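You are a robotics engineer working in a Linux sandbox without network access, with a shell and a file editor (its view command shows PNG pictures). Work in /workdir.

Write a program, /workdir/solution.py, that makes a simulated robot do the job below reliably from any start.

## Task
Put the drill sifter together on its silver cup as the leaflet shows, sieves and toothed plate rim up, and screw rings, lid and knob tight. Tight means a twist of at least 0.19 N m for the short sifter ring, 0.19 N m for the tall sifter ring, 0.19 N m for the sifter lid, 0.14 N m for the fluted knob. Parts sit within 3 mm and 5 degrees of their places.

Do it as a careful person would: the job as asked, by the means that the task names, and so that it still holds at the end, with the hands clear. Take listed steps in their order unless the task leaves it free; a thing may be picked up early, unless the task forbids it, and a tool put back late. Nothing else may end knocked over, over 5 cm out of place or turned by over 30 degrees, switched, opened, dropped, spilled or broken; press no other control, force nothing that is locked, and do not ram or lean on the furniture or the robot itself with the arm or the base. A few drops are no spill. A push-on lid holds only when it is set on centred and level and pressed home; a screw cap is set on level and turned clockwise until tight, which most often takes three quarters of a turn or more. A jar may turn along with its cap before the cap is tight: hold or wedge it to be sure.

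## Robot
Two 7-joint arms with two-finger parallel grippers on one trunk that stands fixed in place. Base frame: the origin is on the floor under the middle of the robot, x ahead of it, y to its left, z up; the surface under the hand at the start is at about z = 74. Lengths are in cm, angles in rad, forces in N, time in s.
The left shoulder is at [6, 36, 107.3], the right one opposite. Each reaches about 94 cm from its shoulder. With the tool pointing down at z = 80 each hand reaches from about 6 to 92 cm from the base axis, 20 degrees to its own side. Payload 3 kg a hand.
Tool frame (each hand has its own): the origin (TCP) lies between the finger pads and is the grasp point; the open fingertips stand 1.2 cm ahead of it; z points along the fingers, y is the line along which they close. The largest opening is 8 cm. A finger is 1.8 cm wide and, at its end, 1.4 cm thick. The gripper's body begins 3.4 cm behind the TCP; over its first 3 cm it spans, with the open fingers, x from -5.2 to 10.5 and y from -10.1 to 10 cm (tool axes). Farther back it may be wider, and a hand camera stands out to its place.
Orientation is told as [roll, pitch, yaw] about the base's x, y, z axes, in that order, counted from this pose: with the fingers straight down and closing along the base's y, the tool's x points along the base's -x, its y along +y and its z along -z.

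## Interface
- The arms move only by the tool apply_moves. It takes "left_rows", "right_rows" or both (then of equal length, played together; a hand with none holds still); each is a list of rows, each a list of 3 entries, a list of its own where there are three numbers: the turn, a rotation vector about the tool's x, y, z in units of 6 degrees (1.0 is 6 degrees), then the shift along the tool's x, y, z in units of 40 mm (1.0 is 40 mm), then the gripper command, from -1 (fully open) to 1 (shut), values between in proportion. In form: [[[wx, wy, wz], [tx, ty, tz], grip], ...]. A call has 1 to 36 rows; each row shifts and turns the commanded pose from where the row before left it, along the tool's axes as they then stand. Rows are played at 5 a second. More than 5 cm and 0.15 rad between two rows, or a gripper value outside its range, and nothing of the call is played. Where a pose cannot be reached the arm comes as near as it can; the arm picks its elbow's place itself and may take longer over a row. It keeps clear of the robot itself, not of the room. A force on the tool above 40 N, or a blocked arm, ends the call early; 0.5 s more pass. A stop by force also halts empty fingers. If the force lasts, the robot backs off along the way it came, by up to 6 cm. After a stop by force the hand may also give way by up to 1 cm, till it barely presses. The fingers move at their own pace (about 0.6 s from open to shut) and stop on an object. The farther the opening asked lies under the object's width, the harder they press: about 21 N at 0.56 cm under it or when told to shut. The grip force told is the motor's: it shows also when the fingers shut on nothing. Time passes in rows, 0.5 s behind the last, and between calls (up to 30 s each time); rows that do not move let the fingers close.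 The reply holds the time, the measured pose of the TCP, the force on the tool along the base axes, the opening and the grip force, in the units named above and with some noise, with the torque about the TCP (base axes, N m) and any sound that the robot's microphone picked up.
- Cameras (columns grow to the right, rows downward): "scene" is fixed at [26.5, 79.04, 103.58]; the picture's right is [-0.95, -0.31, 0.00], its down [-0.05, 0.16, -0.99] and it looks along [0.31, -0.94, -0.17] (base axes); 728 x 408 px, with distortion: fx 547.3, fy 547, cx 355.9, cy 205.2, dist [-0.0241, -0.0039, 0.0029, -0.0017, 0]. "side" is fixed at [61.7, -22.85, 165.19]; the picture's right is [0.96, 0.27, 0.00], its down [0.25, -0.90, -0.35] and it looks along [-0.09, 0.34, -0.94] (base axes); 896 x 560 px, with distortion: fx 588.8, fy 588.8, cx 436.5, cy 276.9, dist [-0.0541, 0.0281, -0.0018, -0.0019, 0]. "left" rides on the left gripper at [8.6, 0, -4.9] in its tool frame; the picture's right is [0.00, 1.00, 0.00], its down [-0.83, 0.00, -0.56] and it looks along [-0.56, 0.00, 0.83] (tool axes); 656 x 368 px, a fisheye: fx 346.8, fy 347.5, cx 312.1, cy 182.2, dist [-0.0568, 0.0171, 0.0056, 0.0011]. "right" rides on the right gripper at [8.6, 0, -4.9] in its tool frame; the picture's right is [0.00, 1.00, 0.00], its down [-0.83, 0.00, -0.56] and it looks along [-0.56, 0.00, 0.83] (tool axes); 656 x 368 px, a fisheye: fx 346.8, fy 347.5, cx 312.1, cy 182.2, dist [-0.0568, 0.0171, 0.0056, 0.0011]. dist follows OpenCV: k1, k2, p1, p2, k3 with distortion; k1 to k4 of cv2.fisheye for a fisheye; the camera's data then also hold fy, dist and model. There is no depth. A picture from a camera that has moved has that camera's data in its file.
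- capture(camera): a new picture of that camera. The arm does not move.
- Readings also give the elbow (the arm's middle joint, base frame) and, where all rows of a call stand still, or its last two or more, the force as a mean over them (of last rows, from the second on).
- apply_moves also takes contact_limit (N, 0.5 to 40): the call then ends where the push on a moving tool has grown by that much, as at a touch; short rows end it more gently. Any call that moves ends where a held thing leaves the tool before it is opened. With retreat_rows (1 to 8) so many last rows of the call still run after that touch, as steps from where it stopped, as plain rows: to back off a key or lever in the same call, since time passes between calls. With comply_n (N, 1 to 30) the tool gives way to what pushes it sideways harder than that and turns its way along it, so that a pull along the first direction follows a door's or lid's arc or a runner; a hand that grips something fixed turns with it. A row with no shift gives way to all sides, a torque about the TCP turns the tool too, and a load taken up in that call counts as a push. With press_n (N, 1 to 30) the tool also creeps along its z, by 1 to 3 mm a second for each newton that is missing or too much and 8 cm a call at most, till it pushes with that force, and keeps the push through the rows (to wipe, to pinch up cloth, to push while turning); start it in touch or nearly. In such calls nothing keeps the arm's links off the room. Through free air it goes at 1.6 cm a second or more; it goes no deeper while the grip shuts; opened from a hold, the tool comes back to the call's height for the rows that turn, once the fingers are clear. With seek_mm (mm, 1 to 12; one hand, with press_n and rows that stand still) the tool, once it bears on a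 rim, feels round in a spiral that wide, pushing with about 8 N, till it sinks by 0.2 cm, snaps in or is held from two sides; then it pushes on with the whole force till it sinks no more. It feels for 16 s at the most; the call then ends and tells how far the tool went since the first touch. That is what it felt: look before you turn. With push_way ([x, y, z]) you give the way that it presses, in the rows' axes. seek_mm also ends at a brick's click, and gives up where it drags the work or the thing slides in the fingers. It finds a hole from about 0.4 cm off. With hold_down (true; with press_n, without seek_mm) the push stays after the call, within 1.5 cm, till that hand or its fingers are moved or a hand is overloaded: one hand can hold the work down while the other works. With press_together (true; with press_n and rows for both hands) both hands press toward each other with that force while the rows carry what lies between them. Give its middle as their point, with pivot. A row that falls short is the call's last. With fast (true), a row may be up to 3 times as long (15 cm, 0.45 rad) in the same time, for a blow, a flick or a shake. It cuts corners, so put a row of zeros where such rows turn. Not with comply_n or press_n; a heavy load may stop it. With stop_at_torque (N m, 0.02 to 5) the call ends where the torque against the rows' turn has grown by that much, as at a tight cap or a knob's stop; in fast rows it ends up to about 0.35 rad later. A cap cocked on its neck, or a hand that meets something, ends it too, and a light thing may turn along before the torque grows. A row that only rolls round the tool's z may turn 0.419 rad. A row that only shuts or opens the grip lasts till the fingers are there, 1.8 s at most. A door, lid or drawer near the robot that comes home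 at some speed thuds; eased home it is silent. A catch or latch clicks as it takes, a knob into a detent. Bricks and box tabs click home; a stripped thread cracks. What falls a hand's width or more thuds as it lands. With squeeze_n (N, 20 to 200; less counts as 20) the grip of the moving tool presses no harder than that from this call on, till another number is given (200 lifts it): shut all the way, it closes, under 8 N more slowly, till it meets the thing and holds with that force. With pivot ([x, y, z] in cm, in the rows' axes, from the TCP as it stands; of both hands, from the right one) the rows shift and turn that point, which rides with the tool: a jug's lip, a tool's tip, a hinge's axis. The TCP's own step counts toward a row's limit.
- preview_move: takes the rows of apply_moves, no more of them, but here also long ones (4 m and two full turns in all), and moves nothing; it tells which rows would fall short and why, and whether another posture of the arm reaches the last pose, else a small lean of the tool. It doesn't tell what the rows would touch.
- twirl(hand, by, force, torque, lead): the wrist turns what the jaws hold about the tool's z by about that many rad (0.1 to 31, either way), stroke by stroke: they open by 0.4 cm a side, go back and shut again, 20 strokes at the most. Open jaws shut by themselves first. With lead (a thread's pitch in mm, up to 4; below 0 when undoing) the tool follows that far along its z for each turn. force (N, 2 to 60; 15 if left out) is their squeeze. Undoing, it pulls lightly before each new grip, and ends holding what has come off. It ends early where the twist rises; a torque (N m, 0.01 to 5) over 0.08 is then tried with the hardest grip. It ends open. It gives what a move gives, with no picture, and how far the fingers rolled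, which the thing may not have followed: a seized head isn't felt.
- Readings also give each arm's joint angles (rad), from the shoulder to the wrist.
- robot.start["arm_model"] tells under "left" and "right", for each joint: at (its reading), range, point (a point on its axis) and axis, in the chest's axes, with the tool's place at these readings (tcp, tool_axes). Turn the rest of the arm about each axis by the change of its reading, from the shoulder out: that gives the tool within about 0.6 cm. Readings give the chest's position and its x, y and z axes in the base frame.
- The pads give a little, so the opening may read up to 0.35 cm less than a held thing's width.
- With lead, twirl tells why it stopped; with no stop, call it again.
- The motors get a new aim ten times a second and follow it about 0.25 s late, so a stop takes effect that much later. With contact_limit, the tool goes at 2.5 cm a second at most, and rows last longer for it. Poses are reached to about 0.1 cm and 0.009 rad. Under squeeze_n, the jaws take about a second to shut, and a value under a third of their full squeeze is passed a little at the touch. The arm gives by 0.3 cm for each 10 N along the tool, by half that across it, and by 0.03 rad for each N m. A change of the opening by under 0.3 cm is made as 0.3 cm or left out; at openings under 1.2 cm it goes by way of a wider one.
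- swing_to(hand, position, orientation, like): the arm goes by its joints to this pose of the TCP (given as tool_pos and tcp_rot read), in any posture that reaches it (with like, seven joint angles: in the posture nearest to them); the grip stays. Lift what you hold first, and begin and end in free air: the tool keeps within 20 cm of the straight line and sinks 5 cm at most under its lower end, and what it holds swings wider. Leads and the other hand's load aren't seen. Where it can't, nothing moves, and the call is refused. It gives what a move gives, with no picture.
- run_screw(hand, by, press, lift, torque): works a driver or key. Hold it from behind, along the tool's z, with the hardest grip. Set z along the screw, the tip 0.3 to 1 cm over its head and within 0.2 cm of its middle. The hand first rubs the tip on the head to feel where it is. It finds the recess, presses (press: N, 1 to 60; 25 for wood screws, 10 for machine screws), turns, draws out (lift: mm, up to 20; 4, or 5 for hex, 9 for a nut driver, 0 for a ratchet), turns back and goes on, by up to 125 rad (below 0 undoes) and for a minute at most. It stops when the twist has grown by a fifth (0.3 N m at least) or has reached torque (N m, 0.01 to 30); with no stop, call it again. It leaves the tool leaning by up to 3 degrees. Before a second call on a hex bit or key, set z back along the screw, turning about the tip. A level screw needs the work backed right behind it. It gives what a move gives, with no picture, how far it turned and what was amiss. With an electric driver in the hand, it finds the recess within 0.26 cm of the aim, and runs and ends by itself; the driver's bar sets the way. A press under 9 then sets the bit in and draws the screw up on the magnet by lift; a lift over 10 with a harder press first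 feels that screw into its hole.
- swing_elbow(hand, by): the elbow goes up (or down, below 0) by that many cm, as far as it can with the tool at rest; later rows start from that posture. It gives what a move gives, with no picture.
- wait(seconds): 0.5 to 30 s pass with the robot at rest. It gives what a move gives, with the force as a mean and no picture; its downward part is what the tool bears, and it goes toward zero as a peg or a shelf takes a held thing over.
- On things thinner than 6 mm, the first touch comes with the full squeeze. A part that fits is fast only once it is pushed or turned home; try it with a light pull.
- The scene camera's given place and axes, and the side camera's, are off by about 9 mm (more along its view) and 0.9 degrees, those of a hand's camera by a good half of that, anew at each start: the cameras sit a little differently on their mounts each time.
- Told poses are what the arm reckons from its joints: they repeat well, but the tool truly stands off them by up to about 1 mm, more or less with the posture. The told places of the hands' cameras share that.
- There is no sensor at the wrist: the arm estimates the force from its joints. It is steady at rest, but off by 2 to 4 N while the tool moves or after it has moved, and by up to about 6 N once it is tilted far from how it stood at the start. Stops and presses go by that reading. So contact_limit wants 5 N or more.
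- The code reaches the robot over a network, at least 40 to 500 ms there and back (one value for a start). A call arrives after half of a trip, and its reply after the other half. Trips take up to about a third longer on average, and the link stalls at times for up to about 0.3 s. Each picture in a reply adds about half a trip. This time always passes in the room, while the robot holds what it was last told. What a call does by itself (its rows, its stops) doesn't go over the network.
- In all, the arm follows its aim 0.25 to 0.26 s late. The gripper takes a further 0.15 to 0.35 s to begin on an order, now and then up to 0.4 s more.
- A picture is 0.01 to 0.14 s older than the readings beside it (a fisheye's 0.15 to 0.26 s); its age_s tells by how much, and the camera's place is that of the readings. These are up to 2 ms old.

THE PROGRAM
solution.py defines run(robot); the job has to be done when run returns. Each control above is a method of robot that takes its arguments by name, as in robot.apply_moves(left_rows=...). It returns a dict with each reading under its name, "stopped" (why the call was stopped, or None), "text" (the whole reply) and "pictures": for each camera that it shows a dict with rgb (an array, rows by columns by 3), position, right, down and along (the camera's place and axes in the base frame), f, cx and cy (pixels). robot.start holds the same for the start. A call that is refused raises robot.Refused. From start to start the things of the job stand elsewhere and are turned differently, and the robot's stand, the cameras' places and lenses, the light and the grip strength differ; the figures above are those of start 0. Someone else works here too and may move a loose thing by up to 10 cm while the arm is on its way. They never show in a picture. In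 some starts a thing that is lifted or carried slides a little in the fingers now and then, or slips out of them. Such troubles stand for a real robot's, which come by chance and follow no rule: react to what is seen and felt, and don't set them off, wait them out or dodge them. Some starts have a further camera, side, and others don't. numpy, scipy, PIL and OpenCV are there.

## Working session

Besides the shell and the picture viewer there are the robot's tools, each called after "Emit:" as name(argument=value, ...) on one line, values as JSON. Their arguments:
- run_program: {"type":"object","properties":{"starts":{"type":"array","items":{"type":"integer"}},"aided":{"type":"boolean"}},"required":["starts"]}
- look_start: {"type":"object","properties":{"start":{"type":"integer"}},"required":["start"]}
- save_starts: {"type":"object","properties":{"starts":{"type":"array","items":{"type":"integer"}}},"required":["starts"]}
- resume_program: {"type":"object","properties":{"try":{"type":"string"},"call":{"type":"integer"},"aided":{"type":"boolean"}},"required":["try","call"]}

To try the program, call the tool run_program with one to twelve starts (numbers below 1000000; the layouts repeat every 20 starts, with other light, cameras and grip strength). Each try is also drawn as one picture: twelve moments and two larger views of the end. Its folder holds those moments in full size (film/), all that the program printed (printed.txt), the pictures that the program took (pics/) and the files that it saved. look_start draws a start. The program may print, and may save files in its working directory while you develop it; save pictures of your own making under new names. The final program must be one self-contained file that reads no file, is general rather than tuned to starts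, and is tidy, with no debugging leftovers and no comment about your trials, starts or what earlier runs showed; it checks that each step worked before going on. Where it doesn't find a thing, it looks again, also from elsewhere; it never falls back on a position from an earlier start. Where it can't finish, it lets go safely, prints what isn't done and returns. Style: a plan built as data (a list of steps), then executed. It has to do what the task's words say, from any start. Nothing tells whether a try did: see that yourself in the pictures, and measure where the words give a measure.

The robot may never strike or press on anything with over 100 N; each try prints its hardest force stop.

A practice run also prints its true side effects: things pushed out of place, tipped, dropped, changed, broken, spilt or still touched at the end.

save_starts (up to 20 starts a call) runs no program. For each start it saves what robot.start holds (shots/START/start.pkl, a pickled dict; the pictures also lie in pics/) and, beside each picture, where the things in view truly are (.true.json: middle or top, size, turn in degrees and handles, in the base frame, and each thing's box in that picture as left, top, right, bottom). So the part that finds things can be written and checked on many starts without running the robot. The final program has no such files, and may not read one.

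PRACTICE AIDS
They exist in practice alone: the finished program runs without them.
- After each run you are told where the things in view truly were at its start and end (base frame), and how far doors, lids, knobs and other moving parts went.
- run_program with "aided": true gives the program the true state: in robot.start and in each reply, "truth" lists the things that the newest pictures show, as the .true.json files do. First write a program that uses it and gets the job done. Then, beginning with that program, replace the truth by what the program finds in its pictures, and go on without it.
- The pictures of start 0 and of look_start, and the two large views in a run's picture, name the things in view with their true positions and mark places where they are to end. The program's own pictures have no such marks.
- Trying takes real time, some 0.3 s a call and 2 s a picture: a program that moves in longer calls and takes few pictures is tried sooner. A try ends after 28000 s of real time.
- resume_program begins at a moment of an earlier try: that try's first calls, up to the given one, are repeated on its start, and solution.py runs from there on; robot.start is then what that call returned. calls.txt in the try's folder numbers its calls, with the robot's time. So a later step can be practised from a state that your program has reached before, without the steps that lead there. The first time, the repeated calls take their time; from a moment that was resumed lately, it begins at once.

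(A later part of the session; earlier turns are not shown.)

```bash
cd /workdir/dev; ls -la; wc -l p*.py wrap.py; cat show.sh build.sh
```

```text
total 220
drwxr-xr-x 2 agent agent  4096 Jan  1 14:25 .
drwxr-xr-x 8 agent agent  4096 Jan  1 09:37 ..
-rwxr-xr-x 1 agent agent   284 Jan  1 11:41 build.sh
-rw-r--r-- 1 agent agent   279 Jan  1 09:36 common.py
-rw-r--r-- 1 agent agent  1433 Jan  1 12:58 d.py
-rw-r--r-- 1 agent agent   418 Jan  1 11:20 data.py
-rw-r--r-- 1 agent agent  1086 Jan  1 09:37 e1.py
-rw-r--r-- 1 agent agent  1808 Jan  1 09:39 e2.py
-rw-r--r-- 1 agent agent   583 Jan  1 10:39 e3.py
-rw-r--r-- 1 agent agent  1330 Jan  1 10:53 e4.py
-rw-r--r-- 1 agent agent  1812 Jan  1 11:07 e5.py
-rw-r--r-- 1 agent agent  2421 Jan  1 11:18 e6.py
-rwxr-xr-x 1 agent agent    63 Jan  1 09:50 last.sh
-rw-r--r-- 1 agent agent  2792 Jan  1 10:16 lib0.py
-rw-r--r-- 1 agent agent 45390 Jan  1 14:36 main.py
-rw-r--r-- 1 agent agent  2547 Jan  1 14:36 p1_head.py
-rw-r--r-- 1 agent agent 13526 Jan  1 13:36 p2_vision.py
-rw-r--r-- 1 agent agent  7766 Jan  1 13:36 p3_move.py
-rw-r--r-- 1 agent agent 21551 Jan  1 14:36 p4_job.py
-rwxr-xr-x 1 agent agent   184 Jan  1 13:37 show.sh
-rw-r--r-- 1 agent agent  1271 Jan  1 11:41 t1.py
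-rw-r--r-- 1 agent agent  1089 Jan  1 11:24 t2.py
-rw-r--r-- 1 agent agent   437 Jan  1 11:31 t3.py
-rw-r--r-- 1 agent agent  1278 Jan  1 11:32 t4.py
-rw-r--r-- 1 agent agent  3289 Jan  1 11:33 t5.py
-rw-r--r-- 1 agent agent   469 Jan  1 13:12 t6.py
-rw-r--r-- 1 agent agent   468 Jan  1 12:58 u1.py
-rw-r--r-- 1 agent agent   735 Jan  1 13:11 u2.py
-rw-r--r-- 1 agent agent   917 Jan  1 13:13 u3.py
-rw-r--r-- 1 agent agent  1414 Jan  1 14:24 u4.py
-rw-r--r-- 1 agent agent   979 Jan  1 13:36 u5.py
-rw-r--r-- 1 agent agent  6111 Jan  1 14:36 wrap.py
-rw-r--r-- 1 agent agent  1770 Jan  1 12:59 x1.py
-rw-r--r-- 1 agent agent  2323 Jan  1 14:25 x2.py
   71 p1_head.py
  263 p2_vision.py
  191 p3_move.py
  461 p4_job.py
   86 wrap.py
 1072 total
#!/bin/bash
# show.sh RUN [regex to drop]
for d in /workdir/runs/$1*; do echo "== ${d##*_}"; grep -v "survey\| cal \|${2:-zzzz}" $d/dev.txt | cut -c1-${W:-170} | head -${N:-200}; done
#!/bin/bash
cd /workdir/dev; cat p1_head.py p2_vision.py p3_move.py p4_job.py > main.py
if [ "$1" = final ]; then cp main.py ../solution.py; else cat main.py $1 wrap.py > ../solution.py; fi
python -m pyflakes main.py 2>/dev/null; python -c "exec(open('/workdir/solution.py').read())"
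```

```bash
cd /workdir/dev; cat p1_head.py p2_vision.py
```

```text
"""Assemble the drill sifter on its silver cup and screw it tight.

Lengths are in cm, angles in rad, forces in N. A part's place is the middle of its foot.
"""
import copy
from dataclasses import dataclass, replace

import cv2
import numpy as np
from scipy.optimize import least_squares
from scipy.spatial.transform import Rotation

TABLE = 74.0
UP = np.array([0.0, 0.0, 1.0])


# ---------------------------------------------------------------- parts and plan

@dataclass(frozen=True)
class Thread:
    turns: float        # from the first touch to tight
    twist: float        # N m that count as tight
    face: float         # height over the part's foot of the face that the fingertips drive
    spread: float       # the opening that puts the fingertips on that face


@dataclass(frozen=True)
class Part:
    name: str
    colour: str
    outline: tuple      # the cylinders that show in its colour: (radius, from height, to height)
    radius: float
    height: float
    hold: float         # height of the TCP over its foot when it is gripped
    seat: float         # height of its foot over the table in the finished sifter
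    thread: Thread = None


DISC = ((2.186, 0.09, 1.075),)
CUP = Part('cup', 'silver', ((2.73, 3.36, 3.4), (2.42, 3.4, 4.12)), 2.8, 4.1, 2.6, 0.0)
FINE = Part('fine sieve', 'yellow', DISC, 2.2, 1.2, 1.9, 3.6)
SHORT = Part('short ring', 'purple', ((2.76, 0.05, 2.41), (2.467, 2.41, 3.07)), 2.8, 3.1, 2.1, 3.4,
             Thread(3, 0.19, 3.1, 3.6))
COARSE = Part('coarse sieve', 'blue', DISC, 2.2, 1.2, 1.9, 6.0)
TALL = Part('tall ring', 'pink', ((2.79, 0.07, 3.33), (2.467, 3.33, 4.08)), 2.8, 4.1, 3.0, 5.8,
            Thread(3, 0.19, 4.1, 3.6))
PLATE = Part('toothed plate', 'green', DISC, 2.2, 1.2, 1.9, 9.4)
LID = Part('lid', 'teal', ((2.75, 0.01, 1.845),), 2.8, 2.8, 1.7, 9.2, Thread(3, 0.19, 2.0, 4.0))
KNOB = Part('knob', 'black', ((1.33, 0.03, 1.86),), 1.4, 2.0, 1.8, 11.15, Thread(6, 0.14, 2.0, 1.6))
PARTS = (CUP, FINE, SHORT, COARSE, TALL, PLATE, LID, KNOB)
THREAD_DEPTH = 0.6      # by this much a screwed part sinks from its first touch
SEAT_DEPTH = 0.5        # so deep a disc lies in the neck under it

PLAN = [
    ('survey', None),
    ('lay_in', FINE),
    ('set_on', SHORT),
    ('screw_tight', SHORT),
    ('lay_in', COARSE),
    ('set_on', TALL),
    ('screw_tight', TALL),
    ('lay_in', PLATE),
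    ('set_on', LID),
    ('screw_tight', LID),
    ('set_on', KNOB),
    ('screw_tight', KNOB),
]


class Trouble(Exception):
    """A step did not go as it should; it may be tried again."""


# ---------------------------------------------------------------- seeing

LEAFLET_WIDTH = 42.0
WOOD_RGB = np.array([0.66, 0.50, 0.32], np.float32)
MOUNT_SPREAD = np.array([0.3, 0.3, 0.8, 0.006, 0.006, 0.006])
# Hue, saturation and value ranges once the table is balanced to WOOD_RGB. The first range
# tells a part from the others; the rest take in its wall, which mirrors the wood.
COLOURS = {
    'wood': [((20, 42), (0.36, 0.72), (0.28, 9))],
    'table': [((22, 40), (0.40, 0.68), (0.42, 9))],
    'paper': [((0, 360), (0.0, 0.33), (0.45, 9))],
    'silver': [((0, 360), (0.0, 0.33), (0.04, 9))],
    'black': [((0, 360), (0.0, 0.33), (0.0, 0.42)), ((-30, 60), (0.0, 1), (0.0, 0.2))],
    'yellow': [((37, 60), (0.60, 1), (0.10, 9))],
    'green': [((85, 138), (0.35, 1), (0.05, 9)), ((55, 145), (0.25, 1), (0.02, 9))],
    'teal': [((145, 195), (0.30, 1), (0.05, 9)), ((55, 200), (0.15, 1), (0.02, 9))],
    'blue': [((205, 250), (0.20, 1), (0.05, 9)), ((195, 262), (0.10, 1), (0.02, 9))],
    'purple': [((255, 320), (0.25, 1), (0.04, 9)), ((250, 378), (0.20, 1), (0.02, 9))],
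    'pink': [((325, 365), (0.25, 1), (0.10, 9)), ((320, 380), (0.25, 1), (0.05, 9))],
}


def unit(v):
    return v / (np.linalg.norm(v, axis=-1, keepdims=True) + 1e-12)


def sample(image, pixels):
    """The image at the given pixels (an array of rows by columns by 2), 0 outside."""
    return cv2.remap(image, np.ascontiguousarray(pixels, np.float32), None, cv2.INTER_LINEAR)


def about_z(angle):
    return Rotation.from_rotvec([0.0, 0.0, angle]).as_matrix()


def leaning(lean):
    """The axes of a part that is tipped by this rotation vector about x and y."""
    return Rotation.from_rotvec([lean[0], lean[1], 0.0]).as_matrix()


def camera_pose(picture, mount):
    """The camera's place and axes, with the told ones corrected by its mount's shift and turn."""
    axes = np.array([picture['right'], picture['down'], picture['along']], float)
    origin = np.asarray(picture['position'], float) + mount[:3] @ axes
    return origin, Rotation.from_rotvec(mount[3:]).as_matrix().T @ axes


@dataclass
class Sighting:
    foot: np.ndarray
    lean: np.ndarray
    cover: float        # the share of the outline's round that the picture bears out
    match: float = 0.0  # the cover and how well the colour fills the outline, together


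class View:
    """One picture of a hand's fisheye camera."""

    def __init__(self, picture, mount):
        self.origin, self.axes = camera_pose(picture, mount)
        self.focal = np.array([picture['f'], picture.get('fy', picture['f'])])
        self.middle = np.array([picture['cx'], picture['cy']])
        self.angles = np.linspace(0, 1.5, 1500)
        self.radii = self.angles * np.polyval([*picture['dist'][3::-1], 1], self.angles ** 2)
        rgb = cv2.GaussianBlur(np.asarray(picture['rgb'], np.float32) / 255, (0, 0), 0.7)
        wood = self.within(cv2.cvtColor(rgb, cv2.COLOR_RGB2HSV), ((15, 50), (0.35, 0.75), (0.3, 1)))
        if wood.mean() > 0.03:
            rgb = rgb * (WOOD_RGB / np.median(rgb[wood], axis=0))
        self.rgb = rgb.astype(np.float32)
        self.hsv = cv2.cvtColor(self.rgb, cv2.COLOR_RGB2HSV)
        self.borders = {}

    @staticmethod
    def within(hsv, ranges):
        (h0, h1), (s0, s1), (v0, v1) = ranges
        h, s, v = np.moveaxis(hsv, -1, 0)
        return ((h - h0) % 360 <= h1 - h0) & (s >= s0) & (s <= s1) & (v >= v0) & (v <= v1)

    def mask(self, colour, walls=False):
        ranges = COLOURS[colour] if walls else COLOURS[colour][:1]
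        return np.any([self.within(self.hsv, r) for r in ranges], axis=0).astype(np.float32)

    def pixels(self, points):
        q = (points - self.origin) @ self.axes.T
        angle = np.arctan2(np.hypot(q[..., 0], q[..., 1]), q[..., 2])
        radius = np.interp(angle, self.angles, self.radii)
        return self.middle + self.focal * unit(q[..., :2]) * radius[..., None]

    def rays(self, pixels):
        q = (pixels - self.middle) / self.focal
        angle = np.interp(np.linalg.norm(q, axis=-1), self.radii, self.angles)[..., None]
        return np.concatenate([unit(q) * np.sin(angle), np.cos(angle)], -1) @ self.axes

    def in_frame(self, origin, axes):
        """The same view with its places told in another frame."""
        other = copy.copy(self)
        other.origin, other.axes = (self.origin - origin) @ axes, self.axes @ axes
        return other

    def from_above(self, colours, xs, ys, z):
        """Where the level plane at z shows each of these colours, on the grid of xs by ys."""
        x, y = np.meshgrid(xs, ys, indexing='ij')
        pixels = self.pixels(np.dstack([x, y, np.full_like(x, z)]))
        return [sample(self.mask(colour), pixels) for colour in colours]

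    def border(self, colour):
        """The border of a colour: its points, to a fraction of a pixel, and outward normals."""
        if colour not in self.borders:
            soft = cv2.GaussianBlur(self.mask(colour, walls=True), (0, 0), 1.3)
            solid = (soft > 0.5).astype(np.uint8)
            edge = solid > cv2.erode(solid, cv2.getStructuringElement(cv2.MORPH_CROSS, (3, 3)))
            edge[:4] = edge[-4:] = edge[:, :4] = edge[:, -4:] = False
            points = np.argwhere(edge)[:30000, ::-1].astype(float)
            normals = -unit(np.stack([np.gradient(soft, axis=a)[edge][:30000] for a in (1, 0)], -1))
            if len(points):
                steps = np.arange(-2.5, 3.6, 0.5)
                across = sample(self.rgb, points[:, None] + steps[:, None] * normals[:, None])
                change = np.linalg.norm(across[:, 2:] - across[:, :-2], axis=-1)
                weight = np.maximum(change - 0.7 * change.max(1, keepdims=True), 0) + 1e-9
                points = points + normals * (weight @ steps[1:-1] / weight.sum(1))[:, None]
            self.borders[colour] = points, normals
        return self.borders[colour]

    def outside(self, part, foot, lean, rays):
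        """By how far each ray passes the part's outline; below 0 where it hits the part."""
        axes = leaning(lean)
        start, way = (self.origin - foot) @ axes, rays @ axes
        nearest = -(way[:, :2] @ start[:2]) / (way[:, 0] ** 2 + way[:, 1] ** 2 + 1e-12)
        gaps = []
        for radius, low, high in part.outline:
            ends = (np.array([[low], [high]]) - start[2]) / (way[:, 2] + 1e-12)
            point = start[:2] + np.clip(nearest, ends.min(0), ends.max(0))[:, None] * way[:, :2]
            slant = np.sqrt(way[:, 2] ** 2 / (way[:, 2] ** 2 + np.sum(way[:, :2] * unit(point), 1) ** 2))
            gaps.append((np.linalg.norm(point, axis=1) - radius) * slant)
        return np.min(gaps, axis=0)

    def fit(self, part, foot, spread, lean=(0.0, 0.0), gate=0.5):
        """Fit the part's outline near this pose; spread bounds x, y, z and the two leans."""
        guess, spread = np.array([*foot, *lean], float), np.asarray(spread, float)
        points, normals = self.border(part.colour)
        rays = self.rays(points)
        near = np.abs(self.outside(part, guess[:3], guess[3:], rays)) < 2 * gate + 0.5
        points, normals, rays = points[near], normals[near], rays[near]
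        beyond = self.rays(points + normals)
        pixel = np.linalg.norm(guess[:3] - self.origin) / self.focal[0]

        def gaps(change, which):
            pose = guess + change * spread
            return self.outside(part, pose[:3], pose[3:], which)

        change = np.zeros(5)
        for width in (gate, gate * 0.6, gate * 0.35, gate * 0.2, 0, 0):
            width = max(width, 1.5 * pixel)
            gap = gaps(change, rays)
            used = (np.abs(gap) < width) & (gaps(change, beyond) - gap > 0.6 * pixel)
            if used.sum() < 12:
                return Sighting(guess[:3], guess[3:], 0.0)
            change = least_squares(
                lambda c: np.r_[np.arcsinh(2 * gaps(c, rays[used]) / width) * width / pixel / 4, c],
                change, method='lm', diff_step=None, max_nfev=40).x
        pose = guess + change * spread
        middle = pose[:3] + leaning(pose[3:])[:, 2] * (part.outline[0][1] + part.outline[-1][2]) / 2
        spokes = points[used] - self.pixels(middle)
        sectors = np.bincount((np.arctan2(*spokes.T) % (2 * np.pi) / (2 * np.pi) * 24).astype(int))
        enough = 0.4 * np.linalg.norm(spokes, axis=1).mean() * 2 * np.pi / 24
        return Sighting(pose[:3], pose[3:], np.minimum(sectors / enough, 1).sum() / 24)

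    def find(self, part, z, near, within, others=(), z_spread=0.02):
        """The best sighting of the part standing upright at height z, or None.

        What shows on the other things, given as posts, does not count.
        """
        cell = 0.2
        xs, ys = (np.arange(m - w, m + w, cell) for m, w in zip(near, within))
        radius, _, top = part.outline[-1]
        r = np.hypot(*np.mgrid[-28:29, -28:29]) * cell
        own, wood = self.from_above((part.colour, 'wood'), xs, ys, z + top)
        for x, y, extent, height in others:
            for level in np.linspace(TABLE, min(height, self.origin[2] - 4), 5):
                scale = (self.origin[2] - z - top) / (self.origin[2] - level)
                middle = (self.origin[:2] + ((x, y) - self.origin[:2]) * scale - (xs[0], ys[0])) / cell
                cv2.circle(own, (round(middle[1]), round(middle[0])), round((extent + 0.6) * scale / cell), 0, -1)

        def share(seen, inner, outer):
            band = ((r >= inner) & (r < outer)).astype(np.float32)
            return cv2.filter2D(seen, -1, band / band.sum(), borderType=cv2.BORDER_CONSTANT)

        inner = 0 if part in (CUP, LID, KNOB) else radius - 0.3
        score = share(own, inner, radius) - share(own, part.radius + 0.3, part.radius + 1.2)
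        score *= np.minimum(share(wood, part.radius + 0.8, part.radius + 2.5) / 0.4, 1)
        found = []
        for _ in range(3):
            i, j = np.unravel_index(score.argmax(), score.shape)
            if score[i, j] > 0.25:
                seen = self.fit(part, (xs[i], ys[j], z), (1, 1, z_spread, 0, 0))
                found.append(replace(seen, match=seen.cover + score[i, j]))
            score[np.hypot(xs[:, None] - xs[i], ys - ys[j]) < 3] = 0
        return max((seen for seen in found if seen.cover > 0.48), key=lambda seen: seen.match, default=None)


def solve_mount(pictures, part, foot):
    """The camera's mount from pictures of one part at rest, and the worst misfit left (cm)."""
    mount, place = np.zeros(6), foot[:2]
    for _ in range(2):
        views = [View(picture, mount) for picture in pictures]
        seen = [view.find(part, foot[2], place, (9, 9), z_spread=1.0) for view in views]
        if not all(one and one.cover > 0.6 for one in seen):
            return mount, np.inf
        offsets = [view.axes @ (sighting.foot - view.origin) for view, sighting in zip(views, seen)]

        def misfits(guess):
            errors = []
            for picture, offset in zip(pictures, offsets):
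                origin, axes = camera_pose(picture, guess[:6])
                error = axes @ (np.array([*guess[6:], foot[2]]) - origin) - offset
                errors.append(error - 0.85 * unit(offset) * (error @ unit(offset)))
            return np.array(errors)

        best = least_squares(lambda g: np.r_[misfits(g).ravel() / 0.015, g[:6] / MOUNT_SPREAD],
                             np.r_[mount, place], x_scale=[1, 1, 1, 0.05, 0.05, 0.05, 1, 1]).x
        mount, place = best[:6], best[6:]
    return mount, np.linalg.norm(misfits(best), axis=1).max()


def find_table(views):
    """The outline of the table's top, as far as the views show it."""
    xs, ys = np.arange(15, 105, 0.5), np.arange(-60, 65, 0.5)
    seen = np.max([view.from_above(['table'], xs, ys, TABLE)[0] for view in views], axis=0) > 0.5
    seen = cv2.morphologyEx(seen.astype(np.uint8), cv2.MORPH_OPEN, np.ones((7, 7)))
    shapes = cv2.findContours(seen, cv2.RETR_EXTERNAL, cv2.CHAIN_APPROX_SIMPLE)[0]
    if not shapes:
        return None
    corners = cv2.convexHull(max(shapes, key=cv2.contourArea))[:, 0]
    return np.float32(np.c_[xs[corners[:, 1]], ys[corners[:, 0]]])


def find_leaflet(views):
    """The two ends of the leaflet's front edge (as wide as it may be, if partly hidden), or None."""
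    xs, ys = np.arange(40, 100, 0.25), np.arange(-55, 60, 0.5)
    edge = np.zeros((len(xs) - 8, len(ys)), bool)
    for view in views:
        wood, paper = view.from_above(('wood', 'paper'), xs, ys, TABLE)
        edge |= (wood[:-8] > 0.5) & (cv2.blur(paper, (5, 5))[8:] > 0.8)
    rows, columns = np.nonzero(edge)
    points = np.c_[xs[rows + 4], ys[columns]]
    best = (0, None, None)
    for angle in np.arange(-0.35, 0.36, 0.02):
        depth, along = (points @ about_z(angle)[:2, :2]).T
        for line in np.arange(45, 95, 0.5):
            close = np.abs(depth - line) < 0.8
            covered = np.unique(np.round(along[close]))
            if len(covered) >= best[0]:
                counts = np.searchsorted(covered, covered + LEAFLET_WIDTH + 2) - np.arange(len(covered))
                if len(covered) and counts.max() + close.sum() * 1e-4 > best[0]:
                    span = covered[counts.argmax():][:counts.max()]
                    best = (counts.max() + close.sum() * 1e-4, angle, (np.median(depth[close]), span))
    if best[0] < 15:
        return None
    line, span = best[2]
    ends = (min(span[0], span[-1] - LEAFLET_WIDTH), max(span[-1], span[0] + LEAFLET_WIDTH))
    return np.array([[line, end] for end in ends]) @ about_z(best[1])[:2, :2].T
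```

```bash
cd /workdir/dev; cat p3_move.py
```

```text
# ---------------------------------------------------------------- moving
# A pose is [x, y, z, yaw, lean about x, lean about y]; with no lean the fingers point down.

FINGERS_DOWN = np.diag([-1.0, 1.0, -1.0])
FINGERTIP = 1.22        # from the TCP to the ends of the fingers
REACH = 76.0            # from the shoulder, with the fingers down
GIVE = 0.045            # cm by which the arm gives for each N of push
ROLL_SPAN = 2.6         # the wrist rolls this far to either side of its middle


def pose(place, yaw, lean=(0.0, 0.0)):
    return np.array([*place, yaw, *lean], float)


def frame(of):
    """The hand's own axes at a pose: z up along the fingers, x away from its camera."""
    return leaning(of[4:]) @ about_z(of[3])


def raised(of, by):
    return of + pose(UP * by, 0)


def distance(a, b):
    return np.hypot(a[0] - b[0], a[1] - b[1])


class Hand:
    def __init__(self, robot, side):
        self.robot, self.side = robot, side
        self.sign = 1 if side == 'left' else -1
        self.shoulder = np.array([6.0, 36.0 * self.sign])
        self.rest = pose((35, 48 * self.sign, 108), 0)
        self.reading = robot.start
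        self.aim = self.measured()      # the commanded pose, which the rows go on from
        self.opening = 8.0
        self.rows = []
        self.mount = np.zeros(6)
        self.calibrated = False

    def read(self, name):
        return self.reading[f'{self.side}_{name}']

    def bearing(self, place):
        return np.arctan2(place[1] - self.shoulder[1], place[0] - self.shoulder[0])

    def yaws(self, place):
        """The lowest and the highest yaw that the wrist allows over a place."""
        middle = self.bearing(place) - 0.78 * self.sign
        return middle - ROLL_SPAN, middle + ROLL_SPAN

    def reaches(self, place):
        return 22 <= distance(place, self.shoulder) <= REACH

    def measured(self):
        place = self.read('tool_pos')
        axes = Rotation.from_euler('xyz', self.read('tcp_rot')).as_matrix()
        lean = (unit(np.cross(UP, axes[:, 2])) * np.arccos(min(axes[2, 2], 1.0)))[:2]
        level = leaning(lean).T @ axes
        middle = np.mean(self.yaws(place))
        yaw = middle + (np.arctan2(level[1, 0], level[0, 0]) - middle + np.pi) % (2 * np.pi) - np.pi
        return pose(place, yaw, lean)

    def add(self, goal, step=4.5, turn=0.14):
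        """Add rows that go straight to a pose."""
        start, way = self.aim, goal - self.aim
        count = max(np.linalg.norm(way[:3]) / step, (abs(way[3]) + np.linalg.norm(way[4:])) / turn)
        count = int(np.ceil(count - 1e-6))
        for i in range(1, count + 1):
            after = start + way * i / count
            axes = frame(self.aim) @ FINGERS_DOWN
            spin = Rotation.from_matrix(axes.T @ frame(after) @ FINGERS_DOWN).as_rotvec(degrees=True)
            shift = (after - self.aim)[:3] @ axes
            self.rows.append([np.round(spin / 6, 6).tolist(), np.round(shift / 4, 6).tolist(),
                              1 - self.opening / 4])
            self.aim = after

    def add_roll(self, yaw, turn=0.41):
        self.add(pose(self.aim[:3], yaw, self.aim[4:]), turn=turn)

    def add_rest(self, count=1):
        self.rows += [[[0, 0, 0], [0, 0, 0], 1 - self.opening / 4]] * count

    def play(self, **options):
        """Play the rows that were added; gives the reason if they were stopped."""
        rows, self.rows = self.rows, []
        for i in range(0, len(rows), 36):
            self.reading = self.robot.apply_moves(**{f'{self.side}_rows': rows[i:i + 36]}, **options)
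            if self.reading['stopped']:
                break
        self.aim = self.measured()
        return self.reading['stopped']

    def move(self, *goals, step=4.5):
        """Go through free air by way of these poses, and come to rest."""
        for goal in goals:
            self.add(goal, step)
        self.add_rest()
        goal = self.aim
        stopped = self.play()
        if stopped:
            raise Trouble(f'the {self.side} hand was stopped: {stopped}')
        if np.linalg.norm((self.aim - goal)[:3]) > 1 or np.linalg.norm((self.aim - goal)[3:]) > 0.1:
            raise Trouble(f'the {self.side} hand fell short')

    def lift(self, z):
        """Go straight up to a height, from wherever a push has left the hand."""
        self.add(pose((*self.aim[:2], z), self.aim[3], self.aim[4:]), step=1.5)

    def lower(self, goal, feel=0.0, limit=8):
        """Go gently to a pose, then slowly on down by feel; tells whether something was touched."""
        self.add(goal, step=0.5)
        self.add(raised(goal, -feel), step=0.15)
        return self.play(contact_limit=limit) is not None

    def press(self, push, **options):
        """Play the rows that were added while pushing down; gives the height of the TCP after them."""
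        aim = self.aim
        if not self.play(press_n=push, **options):
            self.aim = pose((*aim[:2], self.aim[2] - push * GIVE), aim[3], aim[4:])
        return self.read('tool_pos')[2]

    def grip(self, opening):
        aim, self.opening = self.aim, opening
        self.add_rest()
        if not self.play():
            self.aim = aim

    def picture(self):
        return self.robot.capture(camera=self.side)['pictures'][self.side]

    def look(self):
        return View(self.picture(), self.mount)


@dataclass
class Grasp:
    """How a part sits in the fingers: its foot and lean in the hand's own axes."""
    part: Part
    foot: np.ndarray
    lean: np.ndarray
    bias: np.ndarray    # by how much the outline fit misjudged those when it was taken

    def pose(self, place, yaw):
        """The hand's pose that stands the part upright with its foot at a place."""
        goal = pose(place, yaw, -about_z(yaw)[:2, :2] @ self.lean)
        goal[:3] -= frame(goal) @ self.foot
        return goal

    def place(self, hand_pose):
        return hand_pose[:3] + frame(hand_pose) @ self.foot


# ---------------------------------------------------------------- keeping clear
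# Obstacles are upright posts: rows of [x, y, radius, height of the top].

def leaflet_posts(edge):
    """The leaflet leans back from its front edge by 30 degrees."""
    along = unit(edge[1] - edge[0])
    back = np.array([along[1], -along[0]])
    return [(*(point + back * depth), 2.0, TABLE + min(26.5, 1.73 * depth))
            for point in np.linspace(*edge, 24) for depth in (0.8, *np.arange(2, 20, 1.5))]


def clearance(poses, opening, posts, load=None):
    """For each pose, the least gap between the posts and the hand with what it holds."""
    half = opening / 2
    boxes = [  # x from, x to, y from, y to (on either side), underside; in the hand's own axes
        (-0.9, 0.9, half, half + 1.4, -FINGERTIP),
        (-1.2, 1.2, half, half + 3.0, 1.0),
        (-3.3, 3.3, 0, 10.2, 3.4),
        (-11.4, 5.3, 0, 3.5, 3.4),
        (-7.0, 10.5, 0, 6.0, 10.2),
    ]
    if load:
        boxes.append((-load.radius, load.radius, 0, load.radius, -load.hold))
    poses, posts = np.atleast_2d(poses)[:, None], np.reshape(posts, (-1, 4))
    dx, dy = posts[:, 0] - poses[..., 0], posts[:, 1] - poses[..., 1]
    cos, sin = np.cos(poses[..., 3]), np.sin(poses[..., 3])
    x, y = cos * dx + sin * dy, np.abs(cos * dy - sin * dx)
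    gaps = [np.maximum(np.hypot(x - np.clip(x, x0, x1), y - np.clip(y, y0, y1)) - posts[:, 2],
                       poses[..., 2] + underside - posts[:, 3]) for x0, x1, y0, y1, underside in boxes]
    return np.min(gaps, axis=(0, 2), initial=99.0)


def along_route(route):
    """Poses at short steps along a route of poses."""
    return np.vstack([np.linspace(a, b, 2 + int(np.linalg.norm(b[:3] - a[:3]) + 10 * abs(b[3] - a[3])))
                      for a, b in zip(route, route[1:])])
```

```bash
cd /workdir/dev; cat p4_job.py
```

```text
# ---------------------------------------------------------------- the job

LOOK_HEIGHT = 5.0       # over the grip, for a close look
CARRY_HEIGHT = 5.5      # of a carried part's foot over the table
PEEK_HEIGHT = 8.0       # of a carried part's foot over the stack, for the camera to see past it
HOVER = 1.5             # the least gap over the stack
TEST_TWIST = 0.21
RUN_PUSH, TIGHT_PUSH = 22, 29   # the push holds the cup on the table against the twist
PECKS = [(0, 0), (0.17, 0), (-0.17, 0), (0, 0.17), (0, -0.17)]
SEARCH_ORDER = (SHORT, LID, COARSE, FINE, PLATE, TALL, CUP, KNOB)   # the least mistakable first
SHARPEST = (PLATE, COARSE, LID, TALL, SHORT, FINE, CUP, KNOB)       # the best outline first
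VANTAGES = [  # x, y toward the hand's own side, z, pitch
    [(46, 20, 108, 0.33), (50, 20, 108, 0.0), (50, -12, 108, 0.0), (46, -12, 108, 0.33)],
    [(38, 4, 106, 0.35), (55, 4, 105, 0.25), (55, 32, 105, 0.25), (38, 32, 106, 0.35)],
    [(44, -22, 112, 0.15), (60, -8, 108, 0.35), (62, 18, 108, 0.35)],
]


def disc_in_neck(part):
    """A disc as it shows in its seat, where the neck hides its lower part."""
    radius, _, top = part.outline[0]
    return replace(part, outline=((radius, 0.1 if part == FINE else 0.35, top),))


def gap_for(part):
    """The opening with which the fingers pass a part."""
    return 2 * part.radius + 1.4


class Job:
    def __init__(self, robot):
        self.hands = [Hand(robot, 'left'), Hand(robot, 'right')]
        self.hand = self.hands[0]       # the one at work; the other rests
        self.built = [CUP]              # the stack, from the bottom up
        self.places = {}                # of the cup and the loose parts
        self.rise = 0.0                 # of the topmost screwed part over its tight height
        self.to_turn = 0.0              # what is left of its thread
        self.grasp = None
        self.table = None
        self.furniture = []

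    # ------------------------------------------------------------ the room

    @property
    def site(self):
        return self.places[CUP][:2]

    def stack_top(self, built=None):
        top = (built or self.built)[-1]
        return TABLE + top.seat + top.height

    def loose(self):
        return [part for part in self.places if part not in self.built]

    def things(self, without=None, site=None, built=None):
        """The parts as posts: as they stand, or as they would with another site or a taller stack."""
        built = built or self.built
        posts = [(*self.places[part][:2], part.radius, self.places[part][2] + part.height)
                 for part in self.loose() if part != without and part not in built]
        if CUP in self.places and without not in built:
            posts.append((*(self.site if site is None else site), CUP.radius, self.stack_top(built)))
        return posts

    def posts(self, without=None, site=None, built=None):
        return self.furniture + self.things(without, site, built)

    def on_table(self, place):
        """How far a place lies inside the table's edge."""
        return cv2.pointPolygonTest(self.table, (float(place[0]), float(place[1])), True)

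    def travel(self, goal):
        """Take the hand, with what it holds, to a pose by a way that is clear."""
        hand, load = self.hand, self.grasp and self.grasp.part
        start, posts = hand.aim, self.posts(load)
        opening = 2 * load.radius if load else hand.opening
        over_stack = self.stack_top() + HOVER + (load.hold if load else FINGERTIP)

        def level(of, z):
            return raised(of, max(z - of[2], 0))

        length = distance(start, goal)
        routes = [[start, goal]] if length < 3 and abs(start[3] - goal[3]) < 0.3 else []
        if load and length > 3:
            low = TABLE + CARRY_HEIGHT + load.hold
            climb = start + (goal - start) * max(1 - 14 / length, 0)
            climb[2] = start[2]
            routes.append([start, level(start, low), level(climb, low), level(goal, low), goal])
        for z in over_stack + np.array([0, 4, 9, 16]):
            up, over = level(start, z), level(goal, z)
            back = (min(start[0], goal[0]) - 10, (start[1] + goal[1]) / 2, z)
            routes.append([start, up, over, goal])
            routes.append([start, up, pose(back, start[3]), pose(back, goal[3]), over, goal])
        wanted = min(1.0, clearance([start, goal], opening, posts, load).min() - 0.05)
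        gaps = [min(clearance(along_route(r), opening, posts, load).min(), wanted) for r in routes]
        hand.move(*routes[int(np.argmax(gaps))][1:], step=3.5 if load else 4.5)

    def best_yaw(self, hand, part, place, posts, liked):
        """The yaw for gripping a part that leaves room and is near the one liked, and that room."""
        yaws = np.linspace(*hand.yaws(place), 53)
        gaps = clearance([pose(place + UP * part.hold, yaw) for yaw in yaws], gap_for(part), posts)
        best = np.argmax(np.minimum(gaps, 2.0) - 0.3 * np.abs(yaws - liked))
        return yaws[best], gaps[best]

    def choose_grip(self, part, site, built=None):
        """The hand and yaw that can take a part and bring it to the site, with the room left."""
        place = self.places[part]
        on_stack = part != CUP and distance(place, self.site) < 2 and place[2] > TABLE + 2
        posts = self.posts(part, site, built)
        choices = []
        for hand in self.hands:
            if hand.reaches(place) and hand.reaches(site):
                yaw, room = self.best_yaw(hand, part, place, posts[:-1] if on_stack else posts,
                                          hand.bearing(site))
                stretch = max(distance(place, hand.shoulder), distance(site, hand.shoulder), 70)
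                choices.append((min(room, 1.5) + 0.4 * (hand is self.hand) - 0.1 * stretch, hand, yaw, room))
        return max(choices, key=lambda choice: choice[0])[1:] if choices else (None, 0.0, -9.0)

    # ------------------------------------------------------------ looking

    def use(self, hand):
        """Give the work to this hand."""
        if hand is not self.hand:
            self.travel(self.hand.rest)
            self.hand = hand
        if not hand.calibrated:
            self.calibrate()

    def landmark(self):
        """The topmost part of the stack as it shows, and the height of its foot."""
        top = self.built[-1]
        if top.outline == DISC:
            return disc_in_neck(top), TABLE + top.seat
        return (LID, TABLE + LID.seat) if top == KNOB else (top, TABLE + top.seat + self.rise * (self.to_turn > 0))

    def spot_parts(self, views, parts):
        """Note where the views show these parts (the cup with its stack); gives the ones missing."""
        low, high = np.maximum(self.table.min(0) - 2, -44), self.table.max(0) + 2
        for part in parts:
            self.places.pop(part, None)
        for part in (part for part in SEARCH_ORDER if part in parts):
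            shape, z = self.landmark() if part == CUP else (part, TABLE)
            found = [view.find(shape, z, (low + high) / 2, (high - low) / 2, self.things()) for view in views]
            found = [(seen.match - 0.004 * distance(seen.foot, view.origin), *seen.foot[:2])
                     for seen, view in zip(found, views) if seen and self.on_table(seen.foot) > -1.5]
            if found:
                self.places[part] = np.array([*max(found)[1:], TABLE])
        return [part for part in parts if part not in self.places]

    def overviews(self, vantages):
        views = []
        for x, y, z, pitch in vantages:
            self.travel(pose((x, y * self.hand.sign, z), 0, (0, pitch)))
            views.append(self.hand.look())
        return views

    def survey(self):
        """Find the table, the leaflet and the parts."""
        self.hands[1].move(self.hands[1].rest)
        views, missing, leaflet = [], PARTS, None
        for vantages in VANTAGES:
            views += self.overviews(vantages)
            self.table, leaflet = find_table(views), find_leaflet(views)
            if self.table is not None:
                missing = self.spot_parts(views, PARTS)
            if leaflet is not None and not missing:
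                break
        if CUP in missing:
            raise Trouble('the cup was not found')
        cabinet = [(x, self.table[:, 1].max() + 9, 2.0, TABLE + 8) for x in range(20, 100, 2)]
        self.furniture = cabinet + ([] if leaflet is None else leaflet_posts(leaflet))

    def search(self, part):
        """Look over the whole table for a part that is not where it was."""
        views = []
        for vantages in VANTAGES:
            views += self.overviews(vantages)
            if part not in self.spot_parts(views, (CUP, *PARTS[len(self.built):])) and CUP in self.places:
                return
        raise Trouble(f'the {part.name} was not found')

    def close_look(self, part, place, yaw):
        self.travel(pose(place + UP * (part.hold + LOOK_HEIGHT), yaw))
        return self.hand.look()

    def calibrate(self):
        """Find how the hand's camera sits, from pictures of one part taken round about it."""
        hand = self.hand
        for part in SHARPEST:
            if part not in self.places or not hand.reaches(self.places[part]) or len(self.built) > 1 and part == CUP:
                continue
            foot, posts = self.places[part], self.posts()
            low, high = hand.yaws(foot)
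            poses = []
            for turn, aside, height in ((0, 0, 16), (-1.2, 0, 8), (0, -5, 8), (0, 5, 8), (1.2, 0, 8)):
                wanted = np.clip(hand.bearing(foot) / 2 + turn, low, high)
                options = [pose(foot + about_z(yaw) @ (0, aside, height + lift), yaw)
                           for lift in (0, 3, 7) for yaw in np.linspace(wanted, wanted - turn * 0.5, 4)]
                poses += [p for p in options if hand.reaches(p) and clearance(p, 8, posts)[0] > 1.5][:1]
            if len(poses) < 4 or np.ptp([p[3] for p in poses]) < 1.3:
                continue
            pictures = []
            for goal in poses:
                self.travel(goal)
                pictures.append(hand.picture())
            mount, misfit = solve_mount(pictures, part, foot)
            if misfit < 0.06:
                hand.mount, hand.calibrated = mount, True
                return
        raise Trouble(f'the {hand.side} camera could not be calibrated')

    def look_at_stack(self, part, z, pose_over):
        """Find the stack exactly, by a part on it whose foot is at z; gives the last view."""
        for _ in range(4):
            self.travel(pose_over(self.site))
            view, near = self.hand.look(), self.site
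            seen = view.find(part, z, near, (13, 13), self.things(CUP) if part == CUP else ())
            if not seen:
                break
            self.places[CUP] = np.array([*seen.foot[:2], TABLE])
            if distance(seen.foot, near) < 1.2:
                return view
            if not self.hand.reaches(self.site):
                break
        raise Trouble('the stack is not where it was')

    def look_at_grasp(self, view):
        """How far the part has slid and tipped in the fingers from where it is believed to be."""
        hand, grasp = self.hand, self.grasp
        now = hand.measured()
        seen = view.in_frame(now[:3], frame(now)).fit(
            grasp.part, grasp.foot + grasp.bias[:3], (0.5, 0.2, 0.5, 0, 0.15), grasp.lean + grasp.bias[3:], 0.6)
        return np.r_[seen.foot - grasp.foot, seen.lean - grasp.lean] - grasp.bias

    def follow_slide(self, view):
        if not self.holds(self.grasp.part):
            raise Trouble(f'the {self.grasp.part.name} has slipped')
        self.look_at_grasp(view)

    # ------------------------------------------------------------ handling

    def holds(self, part):
        return abs(self.hand.read('width') + 0.08 - 2 * part.radius) < 0.25

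    def take(self, part, site):
        """Grip a part with a hand that can bring it to the site."""
        for _ in range(5):
            if part not in self.places:
                self.search(part)
            hand, yaw, room = self.choose_grip(part, site)
            if room < 0.3:
                raise Trouble(f'there is no room to take the {part.name}')
            self.use(hand)
            hand.opening = gap_for(part)
            shape, z = self.landmark() if part == CUP else (part, self.places[part][2])
            near = np.array([*self.places[part][:2], z])
            view = self.close_look(shape, near, yaw)
            seen = view.find(shape, z, near[:2], (13, 13), self.things(part) if shape in (CUP, KNOB) else ())
            if not seen:
                self.search(part)
                continue
            self.places[part][:2] = seen.foot[:2]
            if distance(seen.foot, near) < 1.5 and self.close_fingers(part, self.places[part], yaw):
                return
        raise Trouble(f'the {part.name} could not be gripped')

    def close_fingers(self, part, foot, yaw):
        hand, grip = self.hand, pose(foot + UP * part.hold, yaw)
        above = hand.aim
        if not hand.lower(grip):
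            hand.grip(0)
            if self.holds(part):
                now = hand.measured()
                self.grasp = Grasp(part, (foot - now[:3]) @ frame(now) * (1, 0, 1), np.zeros(2), np.zeros(5))
                self.grasp.bias = self.look_at_grasp(hand.look())
                if part != CUP:
                    self.grasp.foot[1], self.grasp.bias[1] = self.grasp.bias[1], 0
                return True
            hand.grip(gap_for(part))
        hand.move(pose((*hand.aim[:2], above[2]), yaw))
        return False

    def release(self):
        """Open the fingers, and note the part where they leave it."""
        hand, part = self.hand, self.grasp.part
        self.places[part] = self.grasp.place(hand.measured())
        self.grasp = None
        hand.grip(gap_for(part))

    def set_down(self, place, yaw):
        """Stand what is held on the table."""
        hand, part = self.hand, self.grasp.part
        self.travel(self.grasp.pose((*place[:2], TABLE + CARRY_HEIGHT), yaw))
        self.follow_slide(hand.look())
        hand.lower(self.grasp.pose((*place[:2], TABLE + 0.7), yaw), feel=1.4)
        self.release()
        self.places[part][2] = TABLE
        hand.move(raised(hand.aim, LOOK_HEIGHT))

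    def room_at(self, site):
        """The least room that the rest of the job would have with the stack at this site."""
        spin = [pose((*site, self.stack_top() + 1.2), yaw) for yaw in np.linspace(-np.pi, np.pi, 32)]
        rooms = [clearance(spin, 7, self.posts(CUP)).min(), self.on_table(site) - 3.5]
        for i in range(len(self.built), len(PARTS)):
            if PARTS[i] in self.places:
                rooms.append(self.choose_grip(PARTS[i], site, PARTS[:i])[2])
        return min(rooms)

    def make_room(self):
        """Move the stack if the rest of the job can't be done where it stands."""
        if self.room_at(self.site) > (1.0 if len(self.built) == 1 else 0.4):
            return
        sites = [np.array([x, y], float) for x in range(30, 76, 2) for y in range(-30, 31, 2)]
        sites = [site for site in sites if self.on_table(site) > 6
                 and any(hand.reaches(site) and hand.reaches(self.site) for hand in self.hands)]

        def appeal(site):
            spacing = min([distance(site, self.places[part]) for part in self.loose()] + [13])
            stretch = max([distance(site, hand.shoulder) for hand in self.hands] + [70])
            return spacing - 0.5 * stretch - 0.08 * distance(site, self.site)

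        sites = sorted(sites, key=appeal, reverse=True)[:80]
        site = sites[int(np.argmax([min(self.room_at(site), 2.5) for site in sites]))]
        self.take(CUP, site)
        posts = self.posts(CUP)
        self.set_down(site, self.best_yaw(self.hand, CUP, np.array([*site, TABLE]), posts, self.hand.aim[3])[0])

    def seat(self, part):
        """Fetch a part and let it go in its seat on the stack.

        A ring or the lid is let go just over its thread: held, it would jerk the stack as the
        thread takes, and toss the disc under it.
        """
        self.make_room()
        self.take(part, self.site)
        hand, top = self.hand, self.stack_top()
        bottom = TABLE + part.seat + (THREAD_DEPTH if part.thread else 0)
        over_disc = self.built[-1].outline == DISC

        def over(site, z):
            return self.grasp.pose((*site, z), hand.bearing(self.site))

        def seated():
            return self.grasp.place(hand.measured())[2] - bottom < (0.58 if over_disc else 0.15)

        for _ in range(3):
            self.follow_slide(self.look_at_stack(*self.landmark(), lambda site: over(site, top + PEEK_HEIGHT)))
            hand.lower(over(self.site, top + HOVER))
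            hand.look()
            for offset in PECKS if over_disc else PECKS[:1]:
                site = self.site + about_z(hand.bearing(self.site))[:2, :2] @ offset
                hand.add(over(site, top + 0.5), step=0.5)
                hand.lower(over(site, top + 0.2), top + 0.2 - bottom + (-0.35 if over_disc else 0.5), limit=6)
                if not seated() and not over_disc:
                    hand.add_rest(3)
                    hand.play(press_n=6, seek_mm=4)
                if seated():
                    self.release()
                    self.places[CUP][:2] = self.places[part][:2]
                    return
                hand.lift(over(site, top + 0.5)[2])
        raise Trouble(f'the {part.name} does not go into its seat')

    def lay_in(self, part):
        """Lay a sieve or the plate into the neck at the top of the stack."""
        self.seat(part)
        near = np.array([*self.site, TABLE + part.seat])
        view = self.close_look(part, near, self.hand.aim[3])
        seen = view.fit(disc_in_neck(part), near, (0.5, 0.5, 0.3, 0.1, 0.1))
        if seen.cover < 0.55 or abs(seen.foot[2] - near[2]) > 0.5 or np.linalg.norm(seen.lean) > 0.15:
            self.places[part] = seen.foot
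            raise Trouble(f'the {part.name} does not lie in its seat')
        self.built.append(part)
        del self.places[part]

    def set_on(self, part):
        """Set a ring, the lid or the knob on the start of its thread."""
        self.seat(part)
        del self.places[part]
        self.built.append(part)
        self.rise, self.to_turn = THREAD_DEPTH, part.thread.turns * 2 * np.pi

    def screw_tight(self, part):
        """Run the topmost part down its thread, wring it, and try that it resists."""
        n = 0
        while self.to_turn > 0.5:
            self.stroke(part, RUN_PUSH, min(self.to_turn, 2 * ROLL_SPAN), stop_at_torque=0.25)
            n += 1
            if n == 2:
                self.stroke(part, TIGHT_PUSH, 1.0, stop_at_torque=TEST_TWIST)
        wrung = False
        for _ in range(12):
            resists = 'torque' in (self.stroke(part, TIGHT_PUSH, 1.0, stop_at_torque=TEST_TWIST) or '')
            if resists and wrung:
                break
            wrung = resists and not self.stroke(part, TIGHT_PUSH, 1.0)
        else:
            raise Trouble(f'the {part.name} does not get tight')
        if self.rise > 0.2:
            raise Trouble(f'the {part.name} jams before it is down')

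    def stroke(self, part, push, angle, **options):
        """Press the fingertips on the part and turn clockwise; gives the reason if that was stopped."""
        hand, thread = self.hand, part.thread
        foot = TABLE + part.seat + self.rise
        face = foot + thread.face + FINGERTIP
        low, high = hand.yaws(self.site)
        yaw = np.clip(hand.bearing(self.site) + angle / 2, low + angle, high)
        if distance(hand.aim, self.site) < 1.5:
            hand.lift(face + 2.5)
            hand.opening = thread.spread
            hand.add_roll(yaw)
            hand.play()
        self.look_at_stack(*self.landmark(), lambda site: pose((*site, face + 2.5), yaw))
        hand.add(pose((*self.site, face + 0.5), yaw), step=0.5)
        hand.add(raised(hand.aim, -0.5 - 0.02 * push), step=0.3)
        aim = hand.aim
        if not hand.play(contact_limit=push):
            hand.aim = aim
        hand.add_rest(2)
        hand.add_roll(yaw - angle, 0.3 if push == RUN_PUSH else 0.1)
        self.rise += hand.press(push, **options) - face
        self.to_turn -= yaw - hand.aim[3]
        stopped = hand.reading['stopped']
        hand.lift(face + 2.5)
        hand.play()
        return stopped

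    def let_go(self):
        """After a trouble: stand what is still held on the table, and lift the hand."""
        hand = self.hand
        hand.rows, hand.aim = [], hand.measured()
        if self.grasp:
            part = self.grasp.part
            if self.holds(part):
                self.set_down(self.places[part], hand.aim[3])
            else:
                self.release()
                self.places[part][2] = TABLE
        hand.lift(hand.aim[2] + 3)
        hand.play()


def run(robot):
    job = Job(robot)
    for index, (action, part) in enumerate(PLAN):
        for attempt in range(3):
            try:
                if attempt:
                    job.let_go()
                    job.search(CUP)
                getattr(job, action)(*([part] if part else []))
                break
            except Trouble as trouble:
                print(f'{action}: {trouble}')
                if action == 'screw_tight':
                    return
        else:
            return
    job.travel(job.hand.rest)
```

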